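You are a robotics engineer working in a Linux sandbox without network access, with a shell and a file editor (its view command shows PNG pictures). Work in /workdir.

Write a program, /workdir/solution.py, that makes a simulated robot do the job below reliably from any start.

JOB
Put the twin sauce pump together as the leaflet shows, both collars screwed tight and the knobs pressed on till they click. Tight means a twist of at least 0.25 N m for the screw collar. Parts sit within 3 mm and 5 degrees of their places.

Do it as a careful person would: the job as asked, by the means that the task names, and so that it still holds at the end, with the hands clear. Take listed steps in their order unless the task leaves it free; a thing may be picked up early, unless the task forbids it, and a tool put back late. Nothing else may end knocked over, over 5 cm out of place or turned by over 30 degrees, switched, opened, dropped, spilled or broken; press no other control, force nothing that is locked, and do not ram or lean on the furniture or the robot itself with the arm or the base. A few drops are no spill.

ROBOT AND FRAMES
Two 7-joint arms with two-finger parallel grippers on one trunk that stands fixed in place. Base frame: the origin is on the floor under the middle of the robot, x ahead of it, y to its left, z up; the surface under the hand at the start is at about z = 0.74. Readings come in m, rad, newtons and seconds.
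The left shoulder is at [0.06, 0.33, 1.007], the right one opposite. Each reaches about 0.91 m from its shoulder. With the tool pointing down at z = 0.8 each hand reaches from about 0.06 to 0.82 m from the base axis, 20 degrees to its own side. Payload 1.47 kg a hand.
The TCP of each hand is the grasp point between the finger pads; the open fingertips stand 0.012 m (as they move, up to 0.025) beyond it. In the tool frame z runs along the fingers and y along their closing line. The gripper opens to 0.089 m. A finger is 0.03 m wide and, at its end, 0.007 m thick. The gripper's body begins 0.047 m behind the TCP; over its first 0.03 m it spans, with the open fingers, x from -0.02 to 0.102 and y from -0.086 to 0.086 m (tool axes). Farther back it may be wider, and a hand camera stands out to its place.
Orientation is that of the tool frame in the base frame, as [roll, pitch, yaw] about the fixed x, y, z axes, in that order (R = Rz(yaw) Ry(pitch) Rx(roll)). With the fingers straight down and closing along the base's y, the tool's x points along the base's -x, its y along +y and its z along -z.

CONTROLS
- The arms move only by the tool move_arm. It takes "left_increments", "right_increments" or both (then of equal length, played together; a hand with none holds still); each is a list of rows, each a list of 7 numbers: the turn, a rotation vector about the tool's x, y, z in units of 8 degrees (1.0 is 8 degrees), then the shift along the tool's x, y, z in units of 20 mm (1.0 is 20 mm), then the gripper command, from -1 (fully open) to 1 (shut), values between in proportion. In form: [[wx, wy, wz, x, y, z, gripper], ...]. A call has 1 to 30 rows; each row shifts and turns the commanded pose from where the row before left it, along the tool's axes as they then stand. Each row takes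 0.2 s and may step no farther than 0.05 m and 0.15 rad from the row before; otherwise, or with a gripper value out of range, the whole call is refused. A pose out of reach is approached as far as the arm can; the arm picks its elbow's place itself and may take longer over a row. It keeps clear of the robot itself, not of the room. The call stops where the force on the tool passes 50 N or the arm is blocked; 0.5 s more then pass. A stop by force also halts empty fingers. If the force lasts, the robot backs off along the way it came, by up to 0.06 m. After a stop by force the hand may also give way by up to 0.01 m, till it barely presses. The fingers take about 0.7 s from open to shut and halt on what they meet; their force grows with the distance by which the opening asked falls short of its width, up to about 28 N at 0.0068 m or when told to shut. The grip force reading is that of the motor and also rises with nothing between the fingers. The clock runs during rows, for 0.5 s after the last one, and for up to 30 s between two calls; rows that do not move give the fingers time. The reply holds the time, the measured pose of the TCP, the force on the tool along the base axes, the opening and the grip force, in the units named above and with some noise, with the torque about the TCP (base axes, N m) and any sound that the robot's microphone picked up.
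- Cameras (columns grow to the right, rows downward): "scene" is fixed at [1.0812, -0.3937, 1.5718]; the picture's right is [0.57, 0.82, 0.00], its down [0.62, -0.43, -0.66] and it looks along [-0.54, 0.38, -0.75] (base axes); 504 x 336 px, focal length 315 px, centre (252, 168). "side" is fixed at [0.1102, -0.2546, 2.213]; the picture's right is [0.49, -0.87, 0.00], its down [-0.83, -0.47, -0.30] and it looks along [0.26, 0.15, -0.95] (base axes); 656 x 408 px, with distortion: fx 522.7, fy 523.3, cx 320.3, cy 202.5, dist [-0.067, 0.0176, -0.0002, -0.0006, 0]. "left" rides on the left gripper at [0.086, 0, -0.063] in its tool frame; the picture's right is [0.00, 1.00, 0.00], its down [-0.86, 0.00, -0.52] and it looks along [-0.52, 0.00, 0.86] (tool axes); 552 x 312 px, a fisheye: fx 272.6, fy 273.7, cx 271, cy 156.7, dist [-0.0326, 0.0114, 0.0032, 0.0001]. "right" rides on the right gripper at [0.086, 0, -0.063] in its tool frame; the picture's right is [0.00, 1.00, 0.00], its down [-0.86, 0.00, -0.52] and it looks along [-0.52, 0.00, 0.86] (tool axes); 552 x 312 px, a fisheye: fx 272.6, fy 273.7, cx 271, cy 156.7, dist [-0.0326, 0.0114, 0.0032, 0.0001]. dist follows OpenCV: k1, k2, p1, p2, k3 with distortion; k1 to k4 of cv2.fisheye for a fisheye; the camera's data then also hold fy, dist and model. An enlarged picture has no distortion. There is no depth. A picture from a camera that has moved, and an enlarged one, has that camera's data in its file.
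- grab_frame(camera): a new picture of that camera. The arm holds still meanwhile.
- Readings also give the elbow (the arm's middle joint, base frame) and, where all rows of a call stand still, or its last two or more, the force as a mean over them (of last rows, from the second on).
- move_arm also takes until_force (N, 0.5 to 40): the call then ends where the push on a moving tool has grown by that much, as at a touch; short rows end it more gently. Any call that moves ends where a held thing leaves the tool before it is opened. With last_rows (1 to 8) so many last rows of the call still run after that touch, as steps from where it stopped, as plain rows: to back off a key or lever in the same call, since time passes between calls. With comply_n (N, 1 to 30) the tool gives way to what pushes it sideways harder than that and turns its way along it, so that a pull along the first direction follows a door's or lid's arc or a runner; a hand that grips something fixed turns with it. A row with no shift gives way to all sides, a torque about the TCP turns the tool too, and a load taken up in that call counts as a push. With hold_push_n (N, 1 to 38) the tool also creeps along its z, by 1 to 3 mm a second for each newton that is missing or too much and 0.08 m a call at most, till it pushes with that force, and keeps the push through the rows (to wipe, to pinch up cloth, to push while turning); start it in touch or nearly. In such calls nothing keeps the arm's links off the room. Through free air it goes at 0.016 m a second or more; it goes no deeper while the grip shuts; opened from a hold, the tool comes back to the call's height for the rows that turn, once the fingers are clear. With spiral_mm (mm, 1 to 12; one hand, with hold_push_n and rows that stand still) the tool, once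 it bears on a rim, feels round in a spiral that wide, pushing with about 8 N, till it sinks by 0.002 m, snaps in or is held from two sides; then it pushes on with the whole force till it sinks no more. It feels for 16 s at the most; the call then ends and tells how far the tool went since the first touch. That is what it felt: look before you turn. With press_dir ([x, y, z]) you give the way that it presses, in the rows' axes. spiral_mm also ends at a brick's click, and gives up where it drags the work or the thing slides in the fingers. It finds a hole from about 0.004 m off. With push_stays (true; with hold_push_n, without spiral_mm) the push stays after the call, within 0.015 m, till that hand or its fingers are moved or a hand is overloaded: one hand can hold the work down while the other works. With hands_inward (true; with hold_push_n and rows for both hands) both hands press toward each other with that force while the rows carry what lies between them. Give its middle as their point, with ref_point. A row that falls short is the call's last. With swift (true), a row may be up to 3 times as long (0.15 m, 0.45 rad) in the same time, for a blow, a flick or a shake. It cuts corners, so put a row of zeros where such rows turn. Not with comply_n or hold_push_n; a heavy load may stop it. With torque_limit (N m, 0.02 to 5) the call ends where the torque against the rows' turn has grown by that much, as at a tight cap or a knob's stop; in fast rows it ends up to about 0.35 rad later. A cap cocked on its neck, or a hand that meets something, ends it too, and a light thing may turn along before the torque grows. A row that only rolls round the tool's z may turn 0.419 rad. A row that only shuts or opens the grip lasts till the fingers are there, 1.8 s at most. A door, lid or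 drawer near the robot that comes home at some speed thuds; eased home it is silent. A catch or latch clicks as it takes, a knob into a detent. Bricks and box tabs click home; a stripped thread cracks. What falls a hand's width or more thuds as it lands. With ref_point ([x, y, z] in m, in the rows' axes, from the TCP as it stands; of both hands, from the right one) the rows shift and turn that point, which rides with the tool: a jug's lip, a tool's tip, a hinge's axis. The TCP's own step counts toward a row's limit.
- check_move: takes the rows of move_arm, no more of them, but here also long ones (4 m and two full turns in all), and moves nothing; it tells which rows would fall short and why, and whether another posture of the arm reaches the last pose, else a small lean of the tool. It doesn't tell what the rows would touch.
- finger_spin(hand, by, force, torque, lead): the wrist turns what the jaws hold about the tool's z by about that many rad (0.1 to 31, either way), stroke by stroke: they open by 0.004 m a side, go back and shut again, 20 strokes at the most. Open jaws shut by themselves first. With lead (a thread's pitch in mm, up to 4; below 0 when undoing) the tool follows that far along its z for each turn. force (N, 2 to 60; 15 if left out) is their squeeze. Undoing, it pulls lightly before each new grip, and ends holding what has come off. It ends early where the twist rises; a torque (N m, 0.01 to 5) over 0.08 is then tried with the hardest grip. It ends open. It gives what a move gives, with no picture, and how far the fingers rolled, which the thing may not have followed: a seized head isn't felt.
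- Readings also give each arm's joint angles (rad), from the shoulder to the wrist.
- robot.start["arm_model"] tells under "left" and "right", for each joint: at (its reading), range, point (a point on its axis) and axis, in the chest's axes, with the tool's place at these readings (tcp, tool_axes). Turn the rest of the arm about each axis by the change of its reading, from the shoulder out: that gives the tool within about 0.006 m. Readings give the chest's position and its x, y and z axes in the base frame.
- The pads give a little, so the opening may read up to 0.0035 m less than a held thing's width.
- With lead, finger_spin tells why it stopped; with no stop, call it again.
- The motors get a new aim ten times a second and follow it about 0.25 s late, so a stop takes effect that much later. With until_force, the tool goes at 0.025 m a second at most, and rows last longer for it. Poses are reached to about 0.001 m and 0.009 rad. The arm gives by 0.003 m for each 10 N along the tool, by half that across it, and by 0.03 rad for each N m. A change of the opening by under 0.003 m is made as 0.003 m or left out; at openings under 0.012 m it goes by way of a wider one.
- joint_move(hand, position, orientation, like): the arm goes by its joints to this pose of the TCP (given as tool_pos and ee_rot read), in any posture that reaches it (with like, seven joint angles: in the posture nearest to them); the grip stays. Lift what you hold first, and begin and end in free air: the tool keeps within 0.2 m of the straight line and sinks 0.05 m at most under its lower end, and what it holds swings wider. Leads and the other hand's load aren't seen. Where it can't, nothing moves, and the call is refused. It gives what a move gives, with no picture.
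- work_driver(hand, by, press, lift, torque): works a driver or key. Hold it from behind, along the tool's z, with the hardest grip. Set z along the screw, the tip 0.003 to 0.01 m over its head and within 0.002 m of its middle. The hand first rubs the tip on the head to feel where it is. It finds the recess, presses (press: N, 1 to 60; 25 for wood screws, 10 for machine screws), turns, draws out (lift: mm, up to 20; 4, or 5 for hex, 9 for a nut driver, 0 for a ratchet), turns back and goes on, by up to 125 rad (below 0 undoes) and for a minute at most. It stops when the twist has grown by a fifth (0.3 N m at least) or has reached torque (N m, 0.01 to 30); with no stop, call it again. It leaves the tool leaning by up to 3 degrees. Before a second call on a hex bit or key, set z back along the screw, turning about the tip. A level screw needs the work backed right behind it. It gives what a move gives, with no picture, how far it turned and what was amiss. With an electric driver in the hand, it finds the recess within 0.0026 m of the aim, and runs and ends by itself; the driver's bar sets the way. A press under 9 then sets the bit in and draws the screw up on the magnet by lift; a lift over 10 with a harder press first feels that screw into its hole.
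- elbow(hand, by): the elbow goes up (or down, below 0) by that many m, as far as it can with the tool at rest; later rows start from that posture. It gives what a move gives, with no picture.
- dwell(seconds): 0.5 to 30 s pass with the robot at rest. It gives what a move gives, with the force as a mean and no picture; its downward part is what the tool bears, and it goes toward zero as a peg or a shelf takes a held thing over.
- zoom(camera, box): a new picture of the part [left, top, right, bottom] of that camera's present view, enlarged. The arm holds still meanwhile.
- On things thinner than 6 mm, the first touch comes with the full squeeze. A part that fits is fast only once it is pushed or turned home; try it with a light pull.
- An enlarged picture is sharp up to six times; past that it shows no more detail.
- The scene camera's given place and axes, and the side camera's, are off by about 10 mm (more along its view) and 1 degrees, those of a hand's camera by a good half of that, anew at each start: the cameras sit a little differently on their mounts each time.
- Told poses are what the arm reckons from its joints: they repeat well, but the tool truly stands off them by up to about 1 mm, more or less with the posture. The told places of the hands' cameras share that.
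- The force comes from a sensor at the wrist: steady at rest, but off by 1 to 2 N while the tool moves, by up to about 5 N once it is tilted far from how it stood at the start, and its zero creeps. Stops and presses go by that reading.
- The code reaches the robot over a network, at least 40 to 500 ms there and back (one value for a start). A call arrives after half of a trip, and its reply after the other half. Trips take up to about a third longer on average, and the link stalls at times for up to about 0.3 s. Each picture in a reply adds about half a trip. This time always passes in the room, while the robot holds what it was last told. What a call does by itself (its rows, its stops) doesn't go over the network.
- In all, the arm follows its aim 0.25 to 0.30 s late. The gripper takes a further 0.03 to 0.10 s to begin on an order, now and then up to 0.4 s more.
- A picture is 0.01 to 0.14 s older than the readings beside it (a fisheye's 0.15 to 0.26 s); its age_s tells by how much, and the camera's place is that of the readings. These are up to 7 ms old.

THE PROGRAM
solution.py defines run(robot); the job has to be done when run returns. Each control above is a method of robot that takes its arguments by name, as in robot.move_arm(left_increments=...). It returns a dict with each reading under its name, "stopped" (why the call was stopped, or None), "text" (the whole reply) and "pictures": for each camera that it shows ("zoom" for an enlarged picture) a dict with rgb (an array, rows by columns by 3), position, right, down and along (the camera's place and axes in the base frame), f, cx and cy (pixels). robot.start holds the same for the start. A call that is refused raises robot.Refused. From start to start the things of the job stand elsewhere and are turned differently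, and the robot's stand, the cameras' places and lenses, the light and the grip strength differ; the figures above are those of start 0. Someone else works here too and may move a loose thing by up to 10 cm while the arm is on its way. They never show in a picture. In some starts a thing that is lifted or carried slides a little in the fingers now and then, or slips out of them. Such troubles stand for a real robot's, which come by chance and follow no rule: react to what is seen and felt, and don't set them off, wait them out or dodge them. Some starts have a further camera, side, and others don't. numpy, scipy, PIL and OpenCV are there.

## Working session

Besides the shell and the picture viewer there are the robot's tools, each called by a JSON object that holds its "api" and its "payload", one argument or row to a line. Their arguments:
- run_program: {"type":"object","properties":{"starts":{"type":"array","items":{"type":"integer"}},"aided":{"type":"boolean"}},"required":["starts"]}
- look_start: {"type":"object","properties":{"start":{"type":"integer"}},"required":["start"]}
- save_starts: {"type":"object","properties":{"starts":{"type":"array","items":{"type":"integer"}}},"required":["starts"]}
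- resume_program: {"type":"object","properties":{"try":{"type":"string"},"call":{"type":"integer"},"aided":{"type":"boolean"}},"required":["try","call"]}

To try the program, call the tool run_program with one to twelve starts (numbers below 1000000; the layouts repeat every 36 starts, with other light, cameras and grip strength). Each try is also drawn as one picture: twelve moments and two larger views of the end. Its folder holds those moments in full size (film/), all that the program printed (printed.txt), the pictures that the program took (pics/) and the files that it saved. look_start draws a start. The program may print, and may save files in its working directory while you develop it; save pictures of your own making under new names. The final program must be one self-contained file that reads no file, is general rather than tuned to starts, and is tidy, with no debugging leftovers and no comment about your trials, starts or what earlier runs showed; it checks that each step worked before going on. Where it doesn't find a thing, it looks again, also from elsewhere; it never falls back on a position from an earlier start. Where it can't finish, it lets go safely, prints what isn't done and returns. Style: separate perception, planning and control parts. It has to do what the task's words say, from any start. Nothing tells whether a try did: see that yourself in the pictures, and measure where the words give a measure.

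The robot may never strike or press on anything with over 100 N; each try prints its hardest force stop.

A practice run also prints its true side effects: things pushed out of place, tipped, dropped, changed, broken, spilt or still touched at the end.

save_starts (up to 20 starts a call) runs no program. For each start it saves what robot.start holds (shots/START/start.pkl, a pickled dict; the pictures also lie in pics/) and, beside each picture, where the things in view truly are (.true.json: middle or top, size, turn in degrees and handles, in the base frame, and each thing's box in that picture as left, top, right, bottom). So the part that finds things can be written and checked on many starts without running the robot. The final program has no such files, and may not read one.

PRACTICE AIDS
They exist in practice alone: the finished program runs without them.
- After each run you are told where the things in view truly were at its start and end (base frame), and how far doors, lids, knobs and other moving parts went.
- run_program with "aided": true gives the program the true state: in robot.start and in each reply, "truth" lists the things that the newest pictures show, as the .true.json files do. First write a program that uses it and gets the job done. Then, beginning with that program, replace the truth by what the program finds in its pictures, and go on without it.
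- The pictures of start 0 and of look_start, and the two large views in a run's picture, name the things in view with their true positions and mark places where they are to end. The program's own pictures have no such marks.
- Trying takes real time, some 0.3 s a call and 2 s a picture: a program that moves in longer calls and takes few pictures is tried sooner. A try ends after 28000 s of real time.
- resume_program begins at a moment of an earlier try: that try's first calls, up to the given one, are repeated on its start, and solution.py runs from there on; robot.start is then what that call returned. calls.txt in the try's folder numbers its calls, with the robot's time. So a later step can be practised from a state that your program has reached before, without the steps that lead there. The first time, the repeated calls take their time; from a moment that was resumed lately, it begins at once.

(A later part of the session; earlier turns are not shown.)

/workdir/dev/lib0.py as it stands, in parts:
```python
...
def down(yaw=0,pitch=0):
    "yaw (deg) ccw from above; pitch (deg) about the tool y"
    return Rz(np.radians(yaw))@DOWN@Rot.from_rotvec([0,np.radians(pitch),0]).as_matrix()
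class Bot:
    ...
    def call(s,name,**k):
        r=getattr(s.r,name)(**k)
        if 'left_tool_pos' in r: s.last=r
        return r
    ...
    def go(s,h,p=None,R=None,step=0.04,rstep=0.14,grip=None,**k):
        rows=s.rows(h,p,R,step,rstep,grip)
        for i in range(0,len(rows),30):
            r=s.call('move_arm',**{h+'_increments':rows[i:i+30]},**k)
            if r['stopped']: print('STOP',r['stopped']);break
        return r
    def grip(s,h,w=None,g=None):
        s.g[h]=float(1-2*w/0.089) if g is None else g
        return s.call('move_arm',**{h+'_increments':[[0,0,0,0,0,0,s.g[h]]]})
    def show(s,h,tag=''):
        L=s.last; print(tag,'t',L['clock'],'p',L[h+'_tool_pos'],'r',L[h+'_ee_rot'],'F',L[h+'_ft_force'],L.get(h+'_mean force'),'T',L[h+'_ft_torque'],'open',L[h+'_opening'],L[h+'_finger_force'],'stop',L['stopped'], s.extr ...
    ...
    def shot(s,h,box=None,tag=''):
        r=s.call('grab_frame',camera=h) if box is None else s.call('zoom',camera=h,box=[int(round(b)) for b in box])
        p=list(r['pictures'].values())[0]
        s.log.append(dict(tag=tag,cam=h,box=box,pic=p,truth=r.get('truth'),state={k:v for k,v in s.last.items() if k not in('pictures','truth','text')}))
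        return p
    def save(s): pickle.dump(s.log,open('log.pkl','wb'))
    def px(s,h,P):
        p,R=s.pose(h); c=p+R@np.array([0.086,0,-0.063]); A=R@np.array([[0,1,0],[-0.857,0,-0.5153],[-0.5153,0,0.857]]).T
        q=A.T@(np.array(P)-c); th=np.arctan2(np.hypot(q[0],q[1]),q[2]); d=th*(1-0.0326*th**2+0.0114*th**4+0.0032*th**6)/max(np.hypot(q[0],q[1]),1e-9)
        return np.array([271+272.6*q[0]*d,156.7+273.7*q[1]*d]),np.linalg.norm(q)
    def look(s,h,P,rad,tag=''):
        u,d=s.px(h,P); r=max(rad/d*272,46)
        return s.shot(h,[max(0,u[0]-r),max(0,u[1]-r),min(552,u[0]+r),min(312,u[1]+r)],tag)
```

```bash
cd /workdir; cat > dev/mont.py <<'E'
import sys,pickle,numpy as np,cv2
from PIL import Image
def mont(ims,cols,size=None,out='/workdir/v/m.png',labels=None):
    T=[]
    size=size or (max(i.shape[1] for i in ims),max(i.shape[0] for i in ims))
    for k,i in enumerate(ims):
        if i.ndim==2: i=np.dstack([i]*3)
        s=min(size[0]/i.shape[1],size[1]/i.shape[0]); j=cv2.resize(i,None,fx=s,fy=s,interpolation=cv2.INTER_AREA if s<1 else cv2.INTER_CUBIC)[:size[1],:size[0]]
        t=np.zeros((size[1],size[0],3),np.uint8); t[:j.shape[0],:j.shape[1]]=j
        if labels: cv2.putText(t,str(labels[k]),(4,16),0,0.5,(255,255,0),1)
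        T.append(t)
    while len(T)%cols: T.append(np.zeros_like(T[0]))
    Image.fromarray(np.vstack([np.hstack(T[i:i+cols]) for i in range(0,len(T),cols)])).save(out)
if __name__=='__main__':
    import glob
    run=sorted(glob.glob(f'/workdir/runs/{sys.argv[1]}*'))[0]
    L=pickle.load(open(run+'/log.pkl','rb')); idx=eval(sys.argv[2]); cols=int(sys.argv[3]); sz=eval(sys.argv[4]) if len(sys.argv)>4 else None
    mont([L[i]['pic']['rgb'] for i in idx],cols,sz,labels=[f"{i} {L[i]['tag']}" for i in idx],out=sys.argv[5] if len(sys.argv)>5 else '/workdir/v/m.png')
E
python3 dev/mont.py 004 "[1,5,6,7,8,9,10,11,13]" 3; python3 dev/mont.py 004 "[14,15,16,18,19,20]" 3 "(552,400)" v/m2.png
```

```text
(no output)
```

View /workdir/v/m.png

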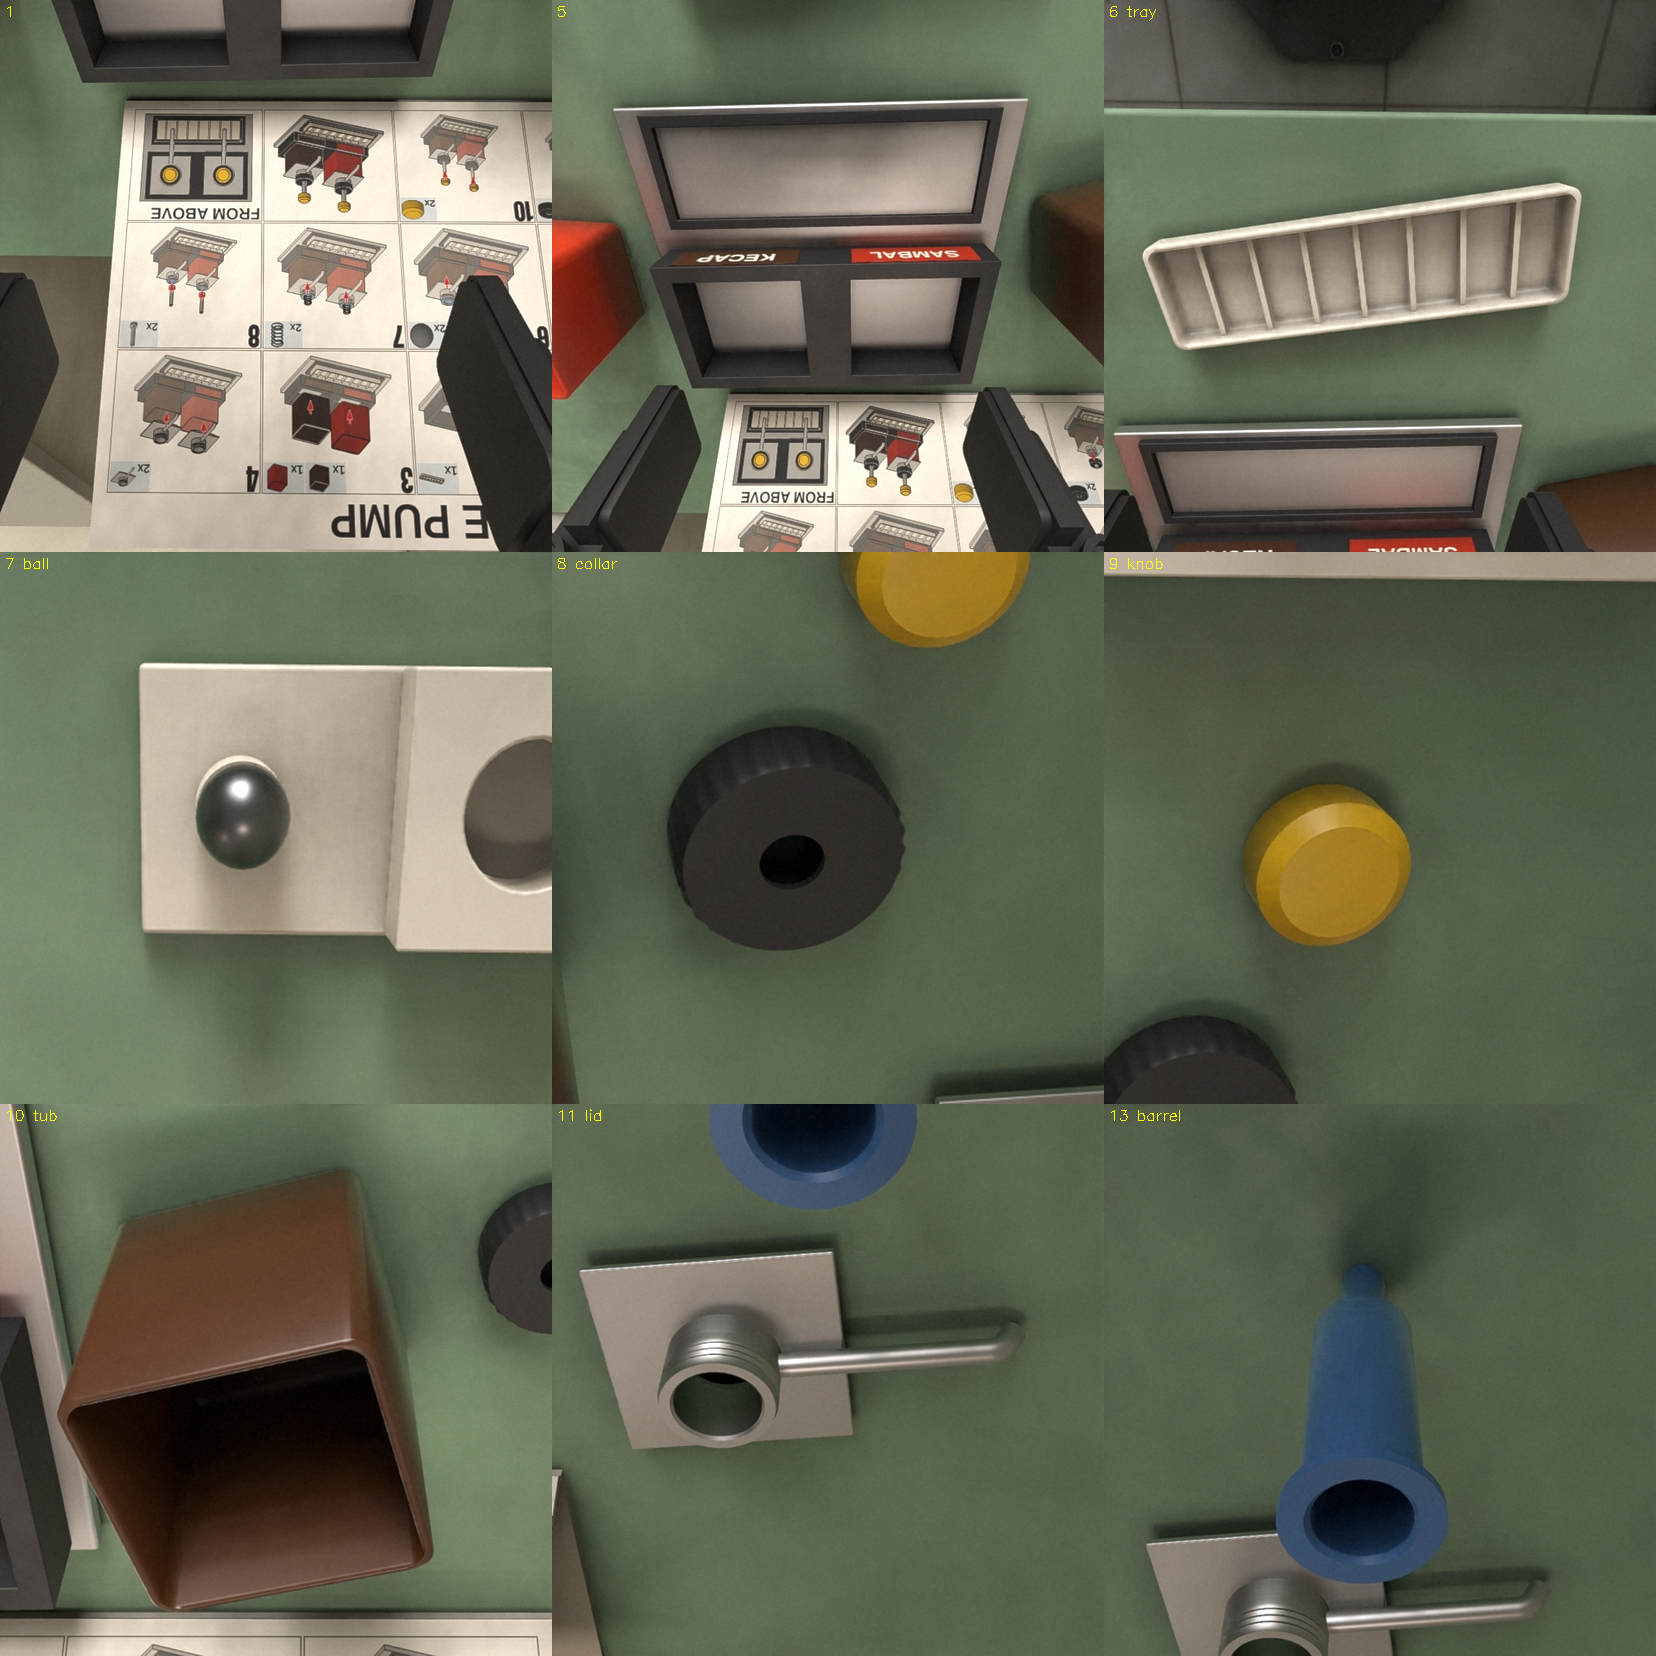

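View /workdir/v/m2.png

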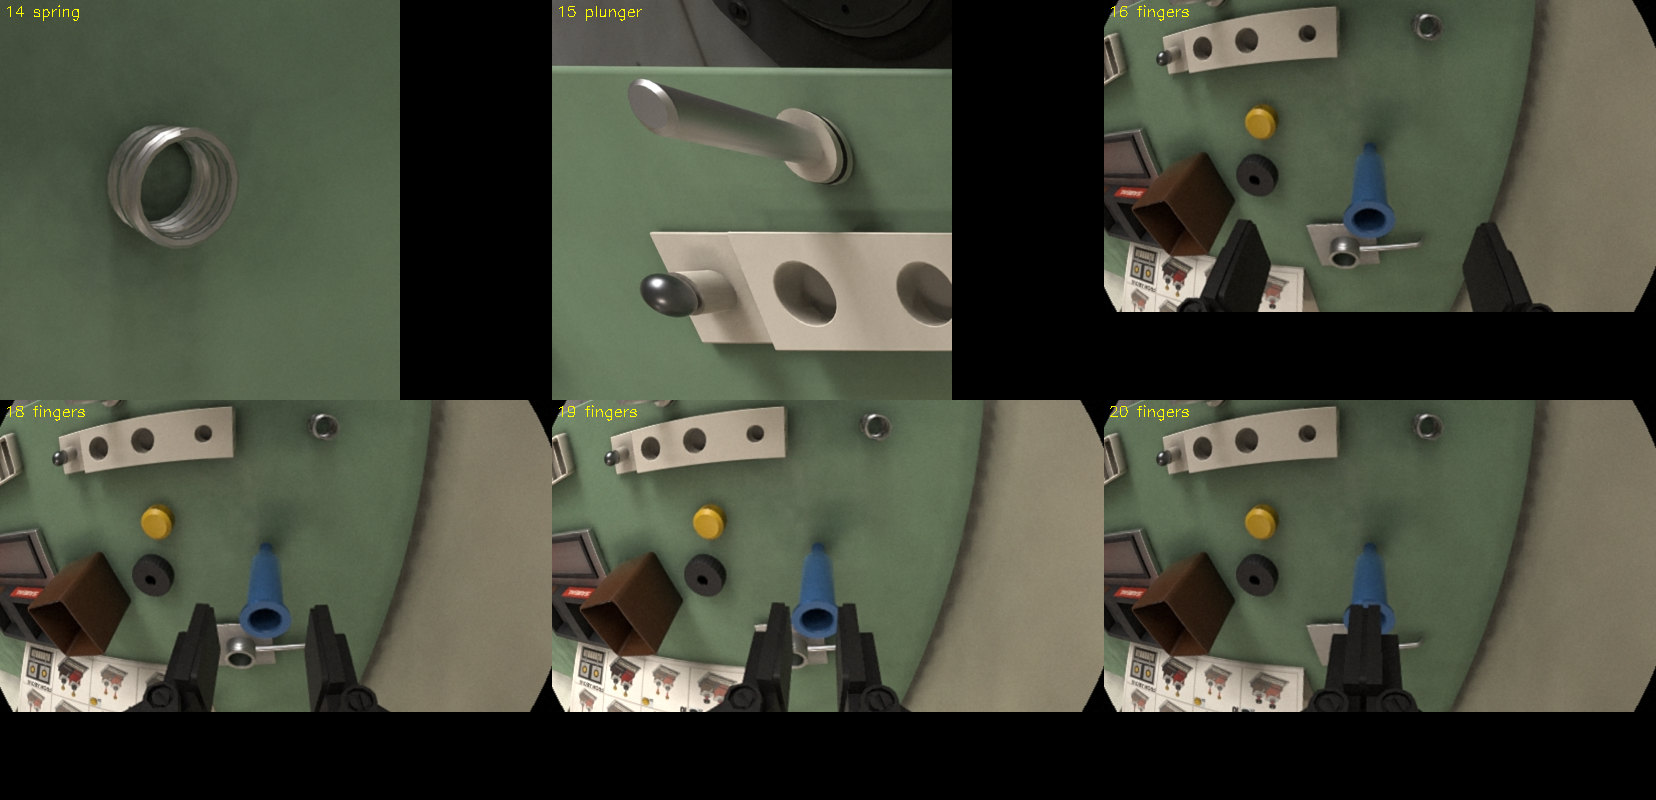

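```bash
cd /workdir; cat > dev/camu.py <<'E'
import numpy as np, cv2, pickle, json, glob
def project(p,P):
    A=np.array([p['right'],p['down'],p['along']]); q=(np.asarray(P)-p['position'])@A.T
    m=p.get('model')
    if m=='fisheye':
        r=np.hypot(q[...,0],q[...,1]); th=np.arctan2(r,q[...,2]); k=p['dist']; d=th*(1+k[0]*th**2+k[1]*th**4+k[2]*th**6+k[3]*th**8)/np.maximum(r,1e-9)
        return np.stack([p['cx']+p['f']*q[...,0]*d,p['cy']+p['fy']*q[...,1]*d],-1)
    x,y=q[...,0]/q[...,2],q[...,1]/q[...,2]
    if m=='radial':
        k=p['dist']; r2=x*x+y*y; s=1+k[0]*r2+k[1]*r2**2
        x,y=x*s+2*k[2]*x*y+k[3]*(r2+2*x*x),y*s+k[2]*(r2+2*y*y)+2*k[3]*x*y
    return np.stack([p['cx']+p['f']*x,p['cy']+p.get('fy',p['f'])*y],-1)
def ortho(p,z,x0,x1,y0,y1,res):
    X,Y=np.meshgrid(np.arange(x1,x0,-res),np.arange(y1,y0,-res),indexing='ij')
    uv=project(p,np.stack([X,Y,np.full_like(X,z)],-1)).astype(np.float32)
    return cv2.remap(p['rgb'],uv[...,0],uv[...,1],cv2.INTER_LINEAR)
def truth(s):
    d={}
    for f in glob.glob(f'/workdir/shots/{s}/pics/*.true.json'):
        for t in json.load(open(f))['things']: d[(t['name'],tuple(t['centre']))]=t
    return list(d.values())
def start(s): return pickle.load(open(f'/workdir/shots/{s}/start.pkl','rb'))
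E
cd dev; python3 - <<'E'
from camu import *; from mont import mont
ims=[];S=[0,4,9,14,15,22,26,27,31]
for s in S:
    im=ortho(start(s)['pictures']['side'],0.74,0.1,1.3,-0.8,0.85,0.003)
    for y in np.arange(-0.8,0.9,0.2): cv2.line(im,(int((0.85-y)/.003),0),(int((0.85-y)/.003),400),(255,255,0) if abs(y)>.01 else (255,0,0),1)
    for x in np.arange(0.2,1.3,0.2): cv2.line(im,(0,int((1.3-x)/.003)),(600,int((1.3-x)/.003)),(255,255,0),1)
    ims.append(im)
mont(ims,3,labels=S)
for s in range(36):
    out=[]
    for t in truth(s):
        c=np.array(t['centre'][:2]); a=np.radians(t['yaw']); u=np.array([np.cos(a),np.sin(a)]);v=np.array([-u[1],u[0]])
        if t['name']=='spout lid': c=c+v*0.033
        pts=[c]
        if t['name']=='pump stand': pts=[c+v*0.042+u*0.055*k for k in(-1,1)]
        for c in pts:
            d=min(np.hypot(c[0]-0.06,c[1]-k*0.33) for k in(1,-1))
            if d>0.68: out.append(f"{t['name'].split()[-1]} {d:.3f}")
    print(s,out)
E
```

```text
0 ['barrel 0.697']
1 ['barrel 0.720']
2 []
3 ['lid 0.717']
4 ['knob 0.805']
5 ['stand 0.684', 'plunger 0.720']
6 ['lid 0.706']
7 []
8 ['lid 0.691', 'collar 0.700']
9 ['stand 0.718', 'lid 0.758', 'lid 0.715', 'collar 0.705']
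10 ['stand 0.681', 'lid 0.745', 'tub 0.682']
11 ['lid 0.719', 'knob 0.716']
12 ['spring 0.780', 'knob 0.696']
13 ['stand 0.685']
14 ['stand 0.700', 'tub 0.758']
15 ['stand 0.716', 'tub 0.795', 'lid 0.728', 'lid 0.682', 'plunger 0.808']
16 []
17 []
18 ['plunger 0.738', 'lid 0.685']
19 ['stand 0.720', 'lid 0.715', 'tub 0.695']
20 []
21 ['lid 0.760', 'plunger 0.699', 'knob 0.707']
22 ['stand 0.733', 'stand 0.738', 'tub 0.705', 'lid 0.725', 'barrel 0.774']
23 []
24 ['stand 0.697', 'spring 0.702', 'lid 0.710']
25 []
26 []
27 ['collar 0.722']
28 ['stand 0.740', 'stand 0.694', 'knob 0.716']
29 ['barrel 0.690']
30 ['lid 0.745']
31 ['stand 0.691', 'lid 0.740', 'knob 0.746']
32 []
33 ['stand 0.699']
34 ['knob 0.690']
35 ['lid 0.815', 'lid 0.684']
```

View /workdir/v/m.png

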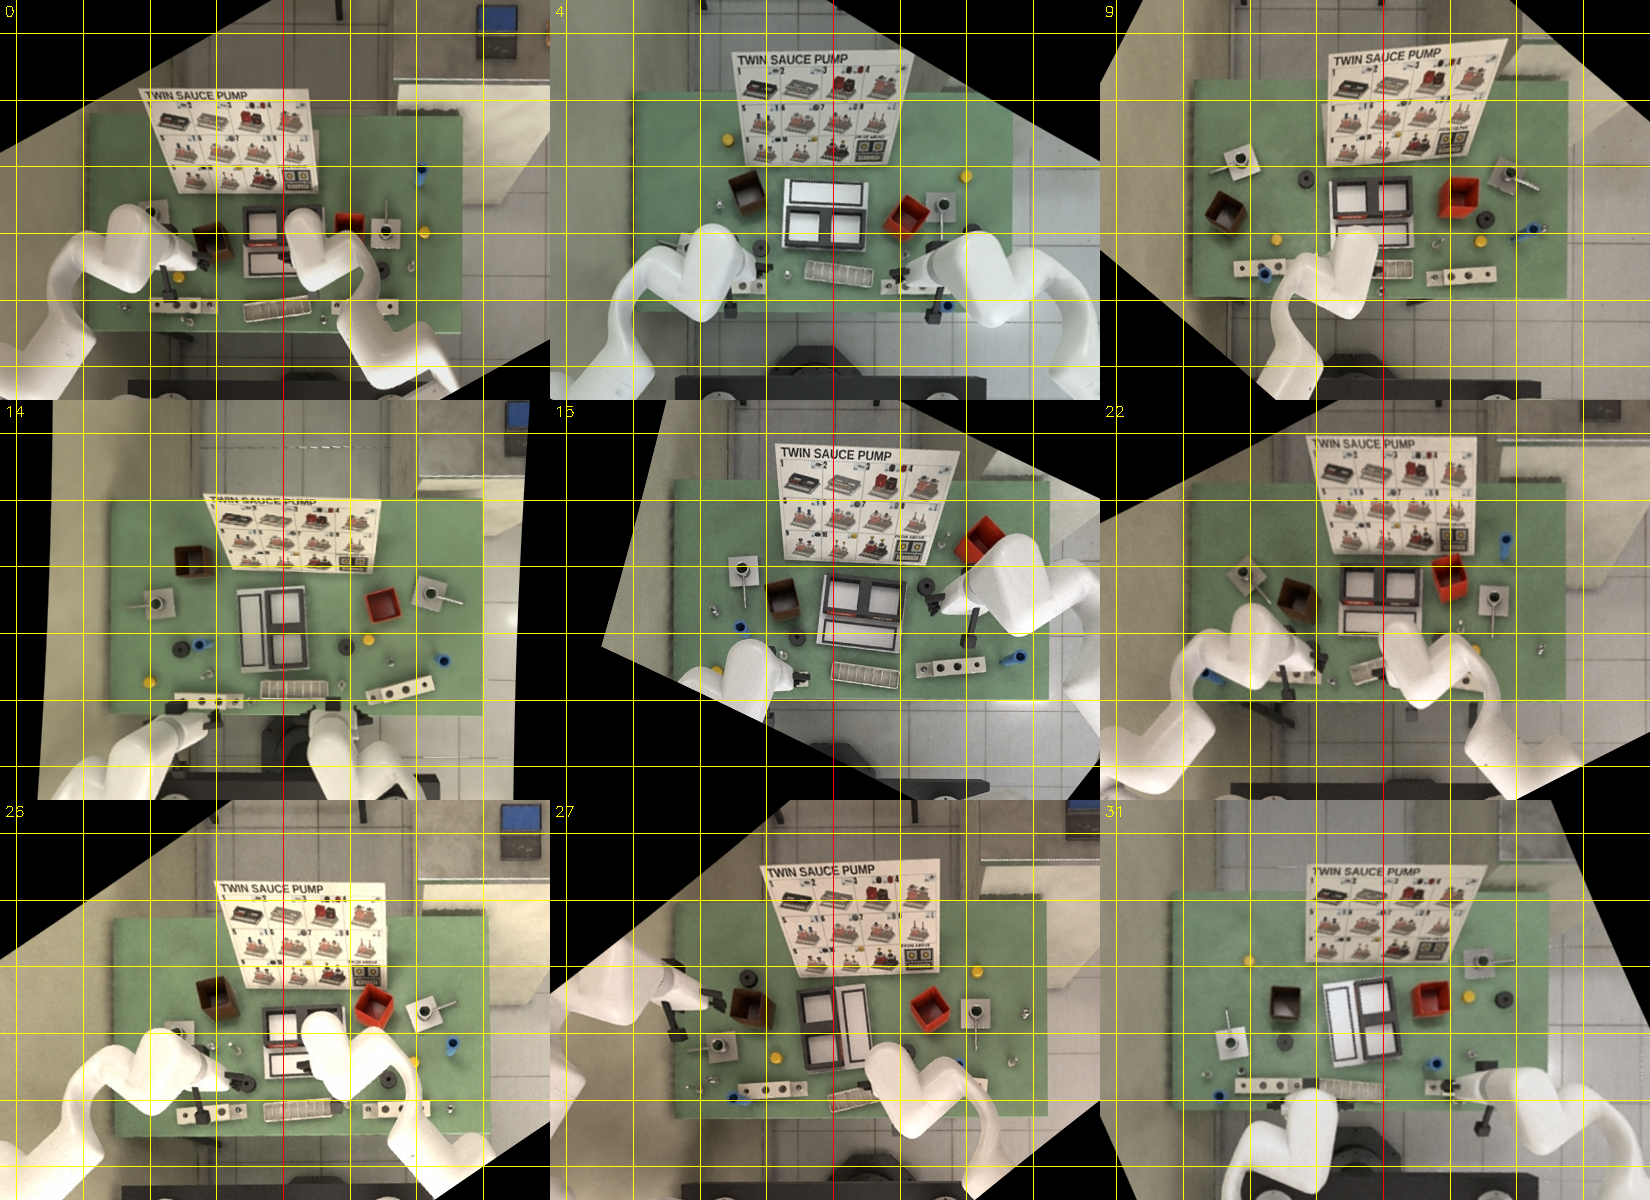

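```bash
cd /workdir
cat > dev/e2.py <<'E'
def run(robot):
    b=Bot(robot); h='left'
    b.go('right',[0.35,-0.45,1.05]); b.show('right')
    C=np.array([0.60,0.0,0.76])
    def view(yaw,pitch,C,d,tag,rad=0.13,ang=15):
        R=down(yaw,pitch); ray=R@np.array([-np.sin(np.radians(ang)),0,np.cos(np.radians(ang))])
        p=C-d*ray-R@np.array([0.086,0,-0.063])
        b.go(h,p,R); b.call('dwell',seconds=0.5); b.show(h,tag); print(b.last['left_joint angles'],b.last['left_elbow'])
        b.look(h,C,rad,tag)
    for yaw,pitch in ((0,0),(0,-20),(45,0),(90,0),(90,20),(90,-20),(135,0),(180,0),(180,15),(225,0),(270,0),(270,-15),(270,15),(300,0)):
        view(yaw,pitch,C,0.32,'stand')
    for w in (0.089,0.06,0.04,0.02,0.0):
        b.grip(h,w); b.show(h,w); b.shot(h,[110,170,440,312],tag='fingers')
        if w<0.05: b.shot(h,[200,180,340,312],tag='fingers')
    b.grip(h,0.089)
    for yaw in (270,180,90):
        view(yaw,0,np.array([0.377,0.013,0.75]),0.26,'tray',0.11)
    for yaw,ang in ((45,30),(135,30),(180,5)):
        view(yaw,0,np.array([0.42,0.27,0.76]),0.28,'rack',0.12,ang)
        for n,P,r in (('ball',[0.385,0.211,0.768],0.03),('knob',[0.471,0.308,0.749],0.03),('collar',[0.539,0.287,0.748],0.04),('plunger',[0.335,0.274,0.777],0.05)):
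            u,_=b.px(h,P)
            if 0<u[0]<552 and 0<u[1]<312: b.look(h,P,r,n)
    for yaw,ang in ((170,5),(90,25),(45,30)):
        view(yaw,0,np.array([0.58,0.36,0.78]),0.28,'lid',0.12,ang)
        for n,P,r in (('lid',[0.652,0.40,0.756],0.085),('barrel',[0.507,0.419,0.81],0.06),('tub',[0.558,0.19,0.81],0.08),('spring',[0.379,0.467,0.758],0.03)):
            u,_=b.px(h,P)
            if 0<u[0]<552 and 0<u[1]<312: b.look(h,P,r,n)
    b.save()
E
cat dev/lib0.py dev/e2.py > solution.py
```

```text
(no output)
```

{"api": "run_program", "payload": {
  "starts": [0],
  "aided": true
}}

```text
start 0: the program ran to its end; ended at 145 s after 104 calls; force stops 0; side effects: none; picture: runs/005_start0/film.png
truly, at the start (base frame, m): pump stand middle [0.576, -0.006, 0.762], turned -88.0 degrees; drip tray middle [0.377, 0.013, 0.749], turned -82.0 degrees; red tub middle [0.592, -0.203, 0.787], turned -93.0 degrees; spout lid middle [0.652, 0.417, 0.756], turned -174.0 degrees; pump barrel middle [0.507, 0.419, 0.794], turned 127.0 degrees; valve ball middle [0.385, 0.211, 0.768], turned -90.0 degrees; spring middle [0.379, 0.467, 0.758], turned -167.0 degrees; plunger middle [0.335, 0.274, 0.777], turned 161.0 degrees; brown tub middle [0.558, 0.19, 0.787], turned -74.0 degrees; spout lid middle [0.638, -0.31, 0.756], turned 89.0 degrees; pump barrel middle [0.753, -0.405, 0.794], turned -5.0 degrees; valve ball middle [0.385, -0.166, 0.768], turned -90.0 degrees; spring middle [0.344, -0.126, 0.758], turned -46.0 degrees; plunger middle [0.503, -0.386, 0.777], turned 109.0 degrees; screw collar middle [0.539, 0.287, 0.748], turned -9.0 degrees; push knob middle [0.471, 0.308, 0.749], turned 17.0 degrees
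truly, at the end (base frame, m): pump stand middle [0.576, -0.006, 0.762], turned -88.0 degrees; drip tray middle [0.377, 0.013, 0.749], turned -82.0 degrees; red tub middle [0.592, -0.203, 0.787], turned -93.0 degrees; spout lid middle [0.652, 0.417, 0.756], turned -174.0 degrees; pump barrel middle [0.507, 0.419, 0.794], turned 127.0 degrees; valve ball middle [0.385, 0.211, 0.768], turned -90.0 degrees; spring middle [0.379, 0.467, 0.758], turned -167.0 degrees; plunger middle [0.335, 0.274, 0.777], turned 161.0 degrees; brown tub middle [0.558, 0.19, 0.787], turned -74.0 degrees; spout lid middle [0.638, -0.31, 0.756], turned 89.0 degrees; pump barrel middle [0.753, -0.405, 0.794], turned -5.0 degrees; valve ball middle [0.385, -0.166, 0.768], turned -90.0 degrees; spring middle [0.344, -0.126, 0.758], turned -46.0 degrees; plunger middle [0.503, -0.386, 0.777], turned 109.0 degrees; screw collar middle [0.539, 0.287, 0.748], turned -9.0 degrees; push knob middle [0.471, 0.308, 0.749], turned 17.0 degrees
0.003, -0.864, 2.126, 0.005, 1.012, 2.377] [0.0962, 0.2909, 1.3001]
tray t 93.1 p [0.3584, 0.0127, 0.9377] r [3.14, -0.002, 0.002] F [0.3, 0.0, -0.1] [0.25, -0.02, -0.08] T [-0.01, 0.05, 0.01] open 0.089 0.0 stop None []
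[1.758, -0.133, -0.913, 2.218, -0.126, 1.007, 0.918] [0.1019, 0.3289, 1.3021]
tray t 98.9 p [0.3771, 0.0313, 0.9374] r [-3.136, 0.002, -1.574] F [0.1, -0.3, 0.2] [0.14, -0.25, -0.01] T [0.05, 0.02, 0.01] open 0.089 0.0 stop None []
[1.967, -0.209, -1.159, 2.215, -0.23, 1.021, -0.637] [0.1201, 0.349, 1.2979]
STOP stopped in row 6 (left hand): the arm was blocked (forearm on something outside); the commanded pose is now the measured one
rack t 104.1 p [0.3794, 0.1746, 0.9393] r [-3.14, 0.002, -2.143] F [0.3, -0.3, 0.1] [0.25, -0.33, 0.05] T [0.06, 0.04, 0.02] open 0.089 0.1 stop None ['hardest press of base, trunk or arm so far: 40 N', 'stops so far: 1']
[1.597, -0.705, -0.995, 2.442, -0.621, 1.208, -1.164] [0.1081, 0.497, 1.2491]
rack t 112.4 p [0.4578, 0.2319, 0.9393] r [-3.138, 0.003, -0.787] F [0.4, -0.9, 0.2] [0.41, -0.85, 0.11] T [0.13, 0.07, 0.0] open 0.089 0.1 stop None ['hardest press of base, trunk or arm so far: 40 N', 'stops so far: 1']
[1.389, -0.358, -1.066, 2.288, -0.365, 1.065, -0.251] [0.0912, 0.4159, 1.2898]
rack t 120.0 p [0.3588, 0.27, 0.9762] r [3.136, -0.002, 0.002] F [0.5, 0.0, -0.1] [0.49, -0.05, -0.06] T [0.01, 0.08, 0.01] open 0.089 0.1 stop None ['hardest press of base, trunk or arm so far: 40 N', 'stops so far: 1']
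[0.956, -0.74, -0.621, 2.524, -0.419, 1.278, 0.597] [-0.0111, 0.4829, 1.2521]
lid t 126.6 p [0.5192, 0.3705, 0.9952] r [3.141, 0.003, -0.175] F [0.3, 0.0, 0.1] [0.37, -0.12, 0.07] T [0.0, 0.05, 0.01] open 0.089 0.2 stop None ['hardest press of base, trunk or arm so far: 40 N', 'stops so far: 1']
[1.333, -0.216, -1.33, 2.002, -0.227, 1.203, -0.084] [0.098, 0.391, 1.2961]
lid t 134.3 p [0.5798, 0.3279, 0.9703] r [3.14, 0.005, -1.567] F [0.2, -0.1, 0.3] [0.07, -0.26, 0.54] T [0.01, 0.04, 0.0] open 0.089 0.1 stop None ['hardest press of base, trunk or arm so far: 40 N', 'stops so far: 1']
[2.002, -0.571, -1.735, 1.796, -0.592, 1.297, -1.15] [0.1761, 0.4592, 1.2489]
lid t 141.0 p [0.5412, 0.3187, 0.9614] r [-3.142, 0.005, -2.367] F [0.1, -0.3, 0.5] [0.12, -0.21, 0.63] T [0.05, 0.01, 0.0] open 0.089 0.0 stop None ['the left forearm leant on something, up to 30 N', 'hardest press of base, trunk or arm so far: 40 N', 'stops so far: 1']
[1.805, -0.686, -1.494, 1.962, -0.714, 1.316, -1.82] [0.153, 0.4951, 1.236]
```

```bash
cd /workdir; cut -c1-230 runs/005_start0/printed.txt | grep -v "^0\.\|^ t" | sed 's/F \[.*stop//' | head -70
```

```text
stand t 7.5 p [0.6028, 0.0006, 1.0065] r [-3.142, 0.0, -3.141]  None []
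[0.658, 0.609, -0.185, 1.089, 0.108, 1.452, -2.649] [0.2321, 0.2092, 1.218]
stand t 12.1 p [0.5196, -0.0008, 0.9925] r [-3.14, 0.347, 3.141]  None []
[0.895, 0.119, -0.211, 1.922, -0.258, 0.848, -2.306] [0.1221, 0.2703, 1.292]
stand t 16.9 p [0.6019, 0.0018, 1.0058] r [3.14, 0.002, -2.354]  None []
[0.73, 0.614, -0.3, 1.098, 0.171, 1.452, -1.895] [0.2271, 0.2021, 1.2182]
stand t 21.5 p [0.6005, 0.0031, 1.0058] r [3.14, 0.002, -1.57]  None []
[0.789, 0.618, -0.4, 1.11, 0.227, 1.457, -1.14] [0.222, 0.1961, 1.218]
stand t 25.4 p [0.5999, 0.0873, 0.9896] r [-3.142, -0.349, -1.574]  None []
[0.656, 0.34, -0.419, 1.616, 0.518, 1.168, -1.506] [0.1859, 0.2601, 1.2669]
stand t 29.8 p [0.6001, -0.04, 0.9927] r [-3.138, 0.173, -1.571]  None []
[0.757, 0.984, -0.384, 0.496, 0.171, 1.78, -1.018] [0.2699, 0.1581, 1.1278]
stand t 34.4 p [0.5971, 0.0024, 1.006] r [-3.14, -0.001, -0.786]  None []
[0.894, 0.632, -0.562, 1.133, 0.321, 1.459, -0.4] [0.2131, 0.1849, 1.2169]
stand t 39.0 p [0.5975, -0.0004, 1.0056] r [-3.14, 0.005, -0.002]  None []
[0.935, 0.672, -0.656, 1.1, 0.391, 1.492, 0.358] [0.2129, 0.176, 1.2099]
stand t 42.8 p [0.533, -0.0002, 0.9971] r [-3.14, -0.26, 0.002]  None []
[1.428, 0.272, -0.852, 1.789, 0.063, 0.958, 0.588] [0.1151, 0.2248, 1.2801]
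stand t 48.1 p [0.5969, -0.003, 1.0065] r [3.14, -0.002, 0.789]  None []
[1.009, 0.702, -0.782, 1.105, 0.473, 1.501, 1.114] [0.207, 0.166, 1.2069]
stand t 53.4 p [0.6004, -0.0022, 1.0062] r [3.138, 0.0, 1.571]  None []
[1.058, 0.763, -0.923, 1.079, 0.583, 1.541, 1.85] [0.207, 0.1542, 1.1969]
stand t 57.8 p [0.6004, 0.0591, 0.9989] r [-3.14, 0.262, 1.571]  None []
[1.066, 0.527, -0.925, 1.482, 0.693, 1.326, 1.62] [0.1808, 0.197, 1.2443]
stand t 62.2 p [0.5994, -0.041, 0.9966] r [-3.14, -0.159, 1.567]  None []
[0.805, 1.051, -0.738, 0.417, 0.497, 1.843, 2.058] [0.2749, 0.157, 1.1191]
stand t 66.4 p [0.6011, -0.0031, 1.0061] r [-3.14, 0.0, 2.1]  None []
[1.014, 0.744, -0.84, 1.065, 0.529, 1.534, 2.403] [0.2121, 0.16, 1.199]
tray t 87.2 p [0.3765, -0.0049, 0.9376] r [-3.14, 0.001, 1.567]  None []
[1.676, 0.003, -0.864, 2.126, 0.005, 1.012, 2.377] [0.0962, 0.2909, 1.3001]
tray t 93.1 p [0.3584, 0.0127, 0.9377] r [3.14, -0.002, 0.002]  None []
[1.758, -0.133, -0.913, 2.218, -0.126, 1.007, 0.918] [0.1019, 0.3289, 1.3021]
tray t 98.9 p [0.3771, 0.0313, 0.9374] r [-3.136, 0.002, -1.574]  None []
[1.967, -0.209, -1.159, 2.215, -0.23, 1.021, -0.637] [0.1201, 0.349, 1.2979]
STOP stopped in row 6 (left hand): the arm was blocked (forearm on something outside); the commanded pose is now the measured one
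rack t 104.1 p [0.3794, 0.1746, 0.9393] r [-3.14, 0.002, -2.143] s so far: 1']
[1.597, -0.705, -0.995, 2.442, -0.621, 1.208, -1.164] [0.1081, 0.497, 1.2491]
rack t 112.4 p [0.4578, 0.2319, 0.9393] r [-3.138, 0.003, -0.787] s so far: 1']
[1.389, -0.358, -1.066, 2.288, -0.365, 1.065, -0.251] [0.0912, 0.4159, 1.2898]
rack t 120.0 p [0.3588, 0.27, 0.9762] r [3.136, -0.002, 0.002] s so far: 1']
[0.956, -0.74, -0.621, 2.524, -0.419, 1.278, 0.597] [-0.0111, 0.4829, 1.2521]
lid t 126.6 p [0.5192, 0.3705, 0.9952] r [3.141, 0.003, -0.175] s so far: 1']
[1.333, -0.216, -1.33, 2.002, -0.227, 1.203, -0.084] [0.098, 0.391, 1.2961]
lid t 134.3 p [0.5798, 0.3279, 0.9703] r [3.14, 0.005, -1.567] s so far: 1']
[2.002, -0.571, -1.735, 1.796, -0.592, 1.297, -1.15] [0.1761, 0.4592, 1.2489]
lid t 141.0 p [0.5412, 0.3187, 0.9614] r [-3.142, 0.005, -2.367]  None ['the left forearm leant on something, up to 30 N', 'hardest press of base, trunk
[1.805, -0.686, -1.494, 1.962, -0.714, 1.316, -1.82] [0.153, 0.4951, 1.236]
```

```bash
cd /workdir/dev; cat > ba.py <<'E'
import pickle,numpy as np,cv2,sys
from scipy.spatial.transform import Rotation as Rot
from scipy.optimize import least_squares
from camu import *
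L=pickle.load(open(sys.argv[1],'rb'))
V=[l for l in L if l['tag']=='stand']
# features on rectified leaflet/stand are matched between all views
sift=cv2.SIFT_create(3000,contrastThreshold=0.02)
F=[sift.detectAndCompute(cv2.cvtColor(v['pic']['rgb'],cv2.COLOR_RGB2GRAY),None) for v in V]
def cam(v,x):
    p=v['pic']; A=np.array([p['right'],p['down'],p['along']]); U,_,Wt=np.linalg.svd(A); A=U@Wt
    return p['position']+A.T@x[:3], Rot.from_rotvec(x[3:6]).as_matrix().T@A
def rays(v,uv,x):
    p=v['pic']; c,A=cam(v,x); d=np.c_[(uv[:,0]-p['cx']+x[7])/p['f']/(1+x[6]),(uv[:,1]-p['cy']+x[7])/p['f']/(1+x[6]),np.ones(len(uv))]@A
    return c,d/np.linalg.norm(d,axis=1)[:,None]
M=[]
for i in range(len(V)):
    for j in range(i):
        m=[a for a,b in cv2.BFMatcher().knnMatch(F[i][1],F[j][1],k=2) if a.distance<0.75*b.distance]
        if len(m)>5: M.append((i,j,np.array([F[i][0][a.queryIdx].pt for a in m])-0.25,np.array([F[j][0][a.trainIdx].pt for a in m])-0.25))
def res(x,M):
    out=[]
    for i,j,a,b in M:
        c1,d1=rays(V[i],a,x);c2,d2=rays(V[j],b,x)
        # distance between rays, with the point near z=0.8
        t1=(0.8-c1[2])/d1[:,2]; n=np.cross(d1,d2); nn=np.linalg.norm(n,axis=1)
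        out.append(((c2-c1)@n.T)/np.maximum(nn,1e-6)*1000)
    return out
x=np.zeros(8);x[7]=0
print(sum(len(m[2]) for m in M))
for sc in(3,1,.3,.2):
    r=least_squares(lambda y:np.concatenate(res(np.r_[y,0.5],M)),x[:7],loss='cauchy',f_scale=sc,x_scale=1e-3); x[:7]=r.x
    print(np.round(r.x*1000,2),np.median(abs(r.fun)))
E
python3 ba.py ../runs/005_start0/log.pkl; python3 -c "
import pickle
L=pickle.load(open('../runs/005_start0/log.pkl','rb'))
print([(i,l['tag']) for i,l in enumerate(L)])"; python3 mont.py 005 "[0,3,4,7,8,10,14,15,16,17,20,21]" 4 "(414,414)"
```

```text
5990
[ 5.400000e-01 -8.251000e+01  2.982200e+02  5.670200e+02 -2.469000e+01
 -4.750000e+00  5.605757e+04] 0.5615942320544426
[ 1.1800000e+00 -5.9940000e+01  2.6365000e+02  5.7637000e+02
  4.9320000e+01 -2.2835000e+02  1.8954534e+05] 0.5522943177984715
[ 2.6500000e+00 -5.1400000e+00  1.7908000e+02  5.7317000e+02
  7.5490000e+01 -3.1045000e+02  7.7072529e+05] 0.5443113133413043
[ 1.7600000e+00 -3.6120000e+01  2.2674000e+02  5.7442000e+02
  4.7820000e+01 -2.1782000e+02  5.5103961e+05] 0.5455232581608855
[(0, 'stand'), (1, 'stand'), (2, 'stand'), (3, 'stand'), (4, 'stand'), (5, 'stand'), (6, 'stand'), (7, 'stand'), (8, 'stand'), (9, 'stand'), (10, 'stand'), (11, 'stand'), (12, 'stand'), (13, 'stand'), (14, 'fingers'), (15, 'fingers'), (16, 'fingers'), (17, 'fingers'), (18, 'fingers'), (19, 'fingers'), (20, 'fingers'), (21, 'fingers'), (22, 'tray'), (23, 'tray'), (24, 'tray'), (25, 'rack'), (26, 'ball'), (27, 'knob'), (28, 'collar'), (29, 'plunger'), (30, 'rack'), (31, 'ball'), (32, 'knob'), (33, 'collar'), (34, 'plunger'), (35, 'rack'), (36, 'ball'), (37, 'plunger'), (38, 'lid'), (39, 'barrel'), (40, 'tub'), (41, 'spring'), (42, 'lid'), (43, 'lid'), (44, 'barrel'), (45, 'spring'), (46, 'lid'), (47, 'lid'),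 (48, 'barrel'), (49, 'tub'), (50, 'spring')]
```

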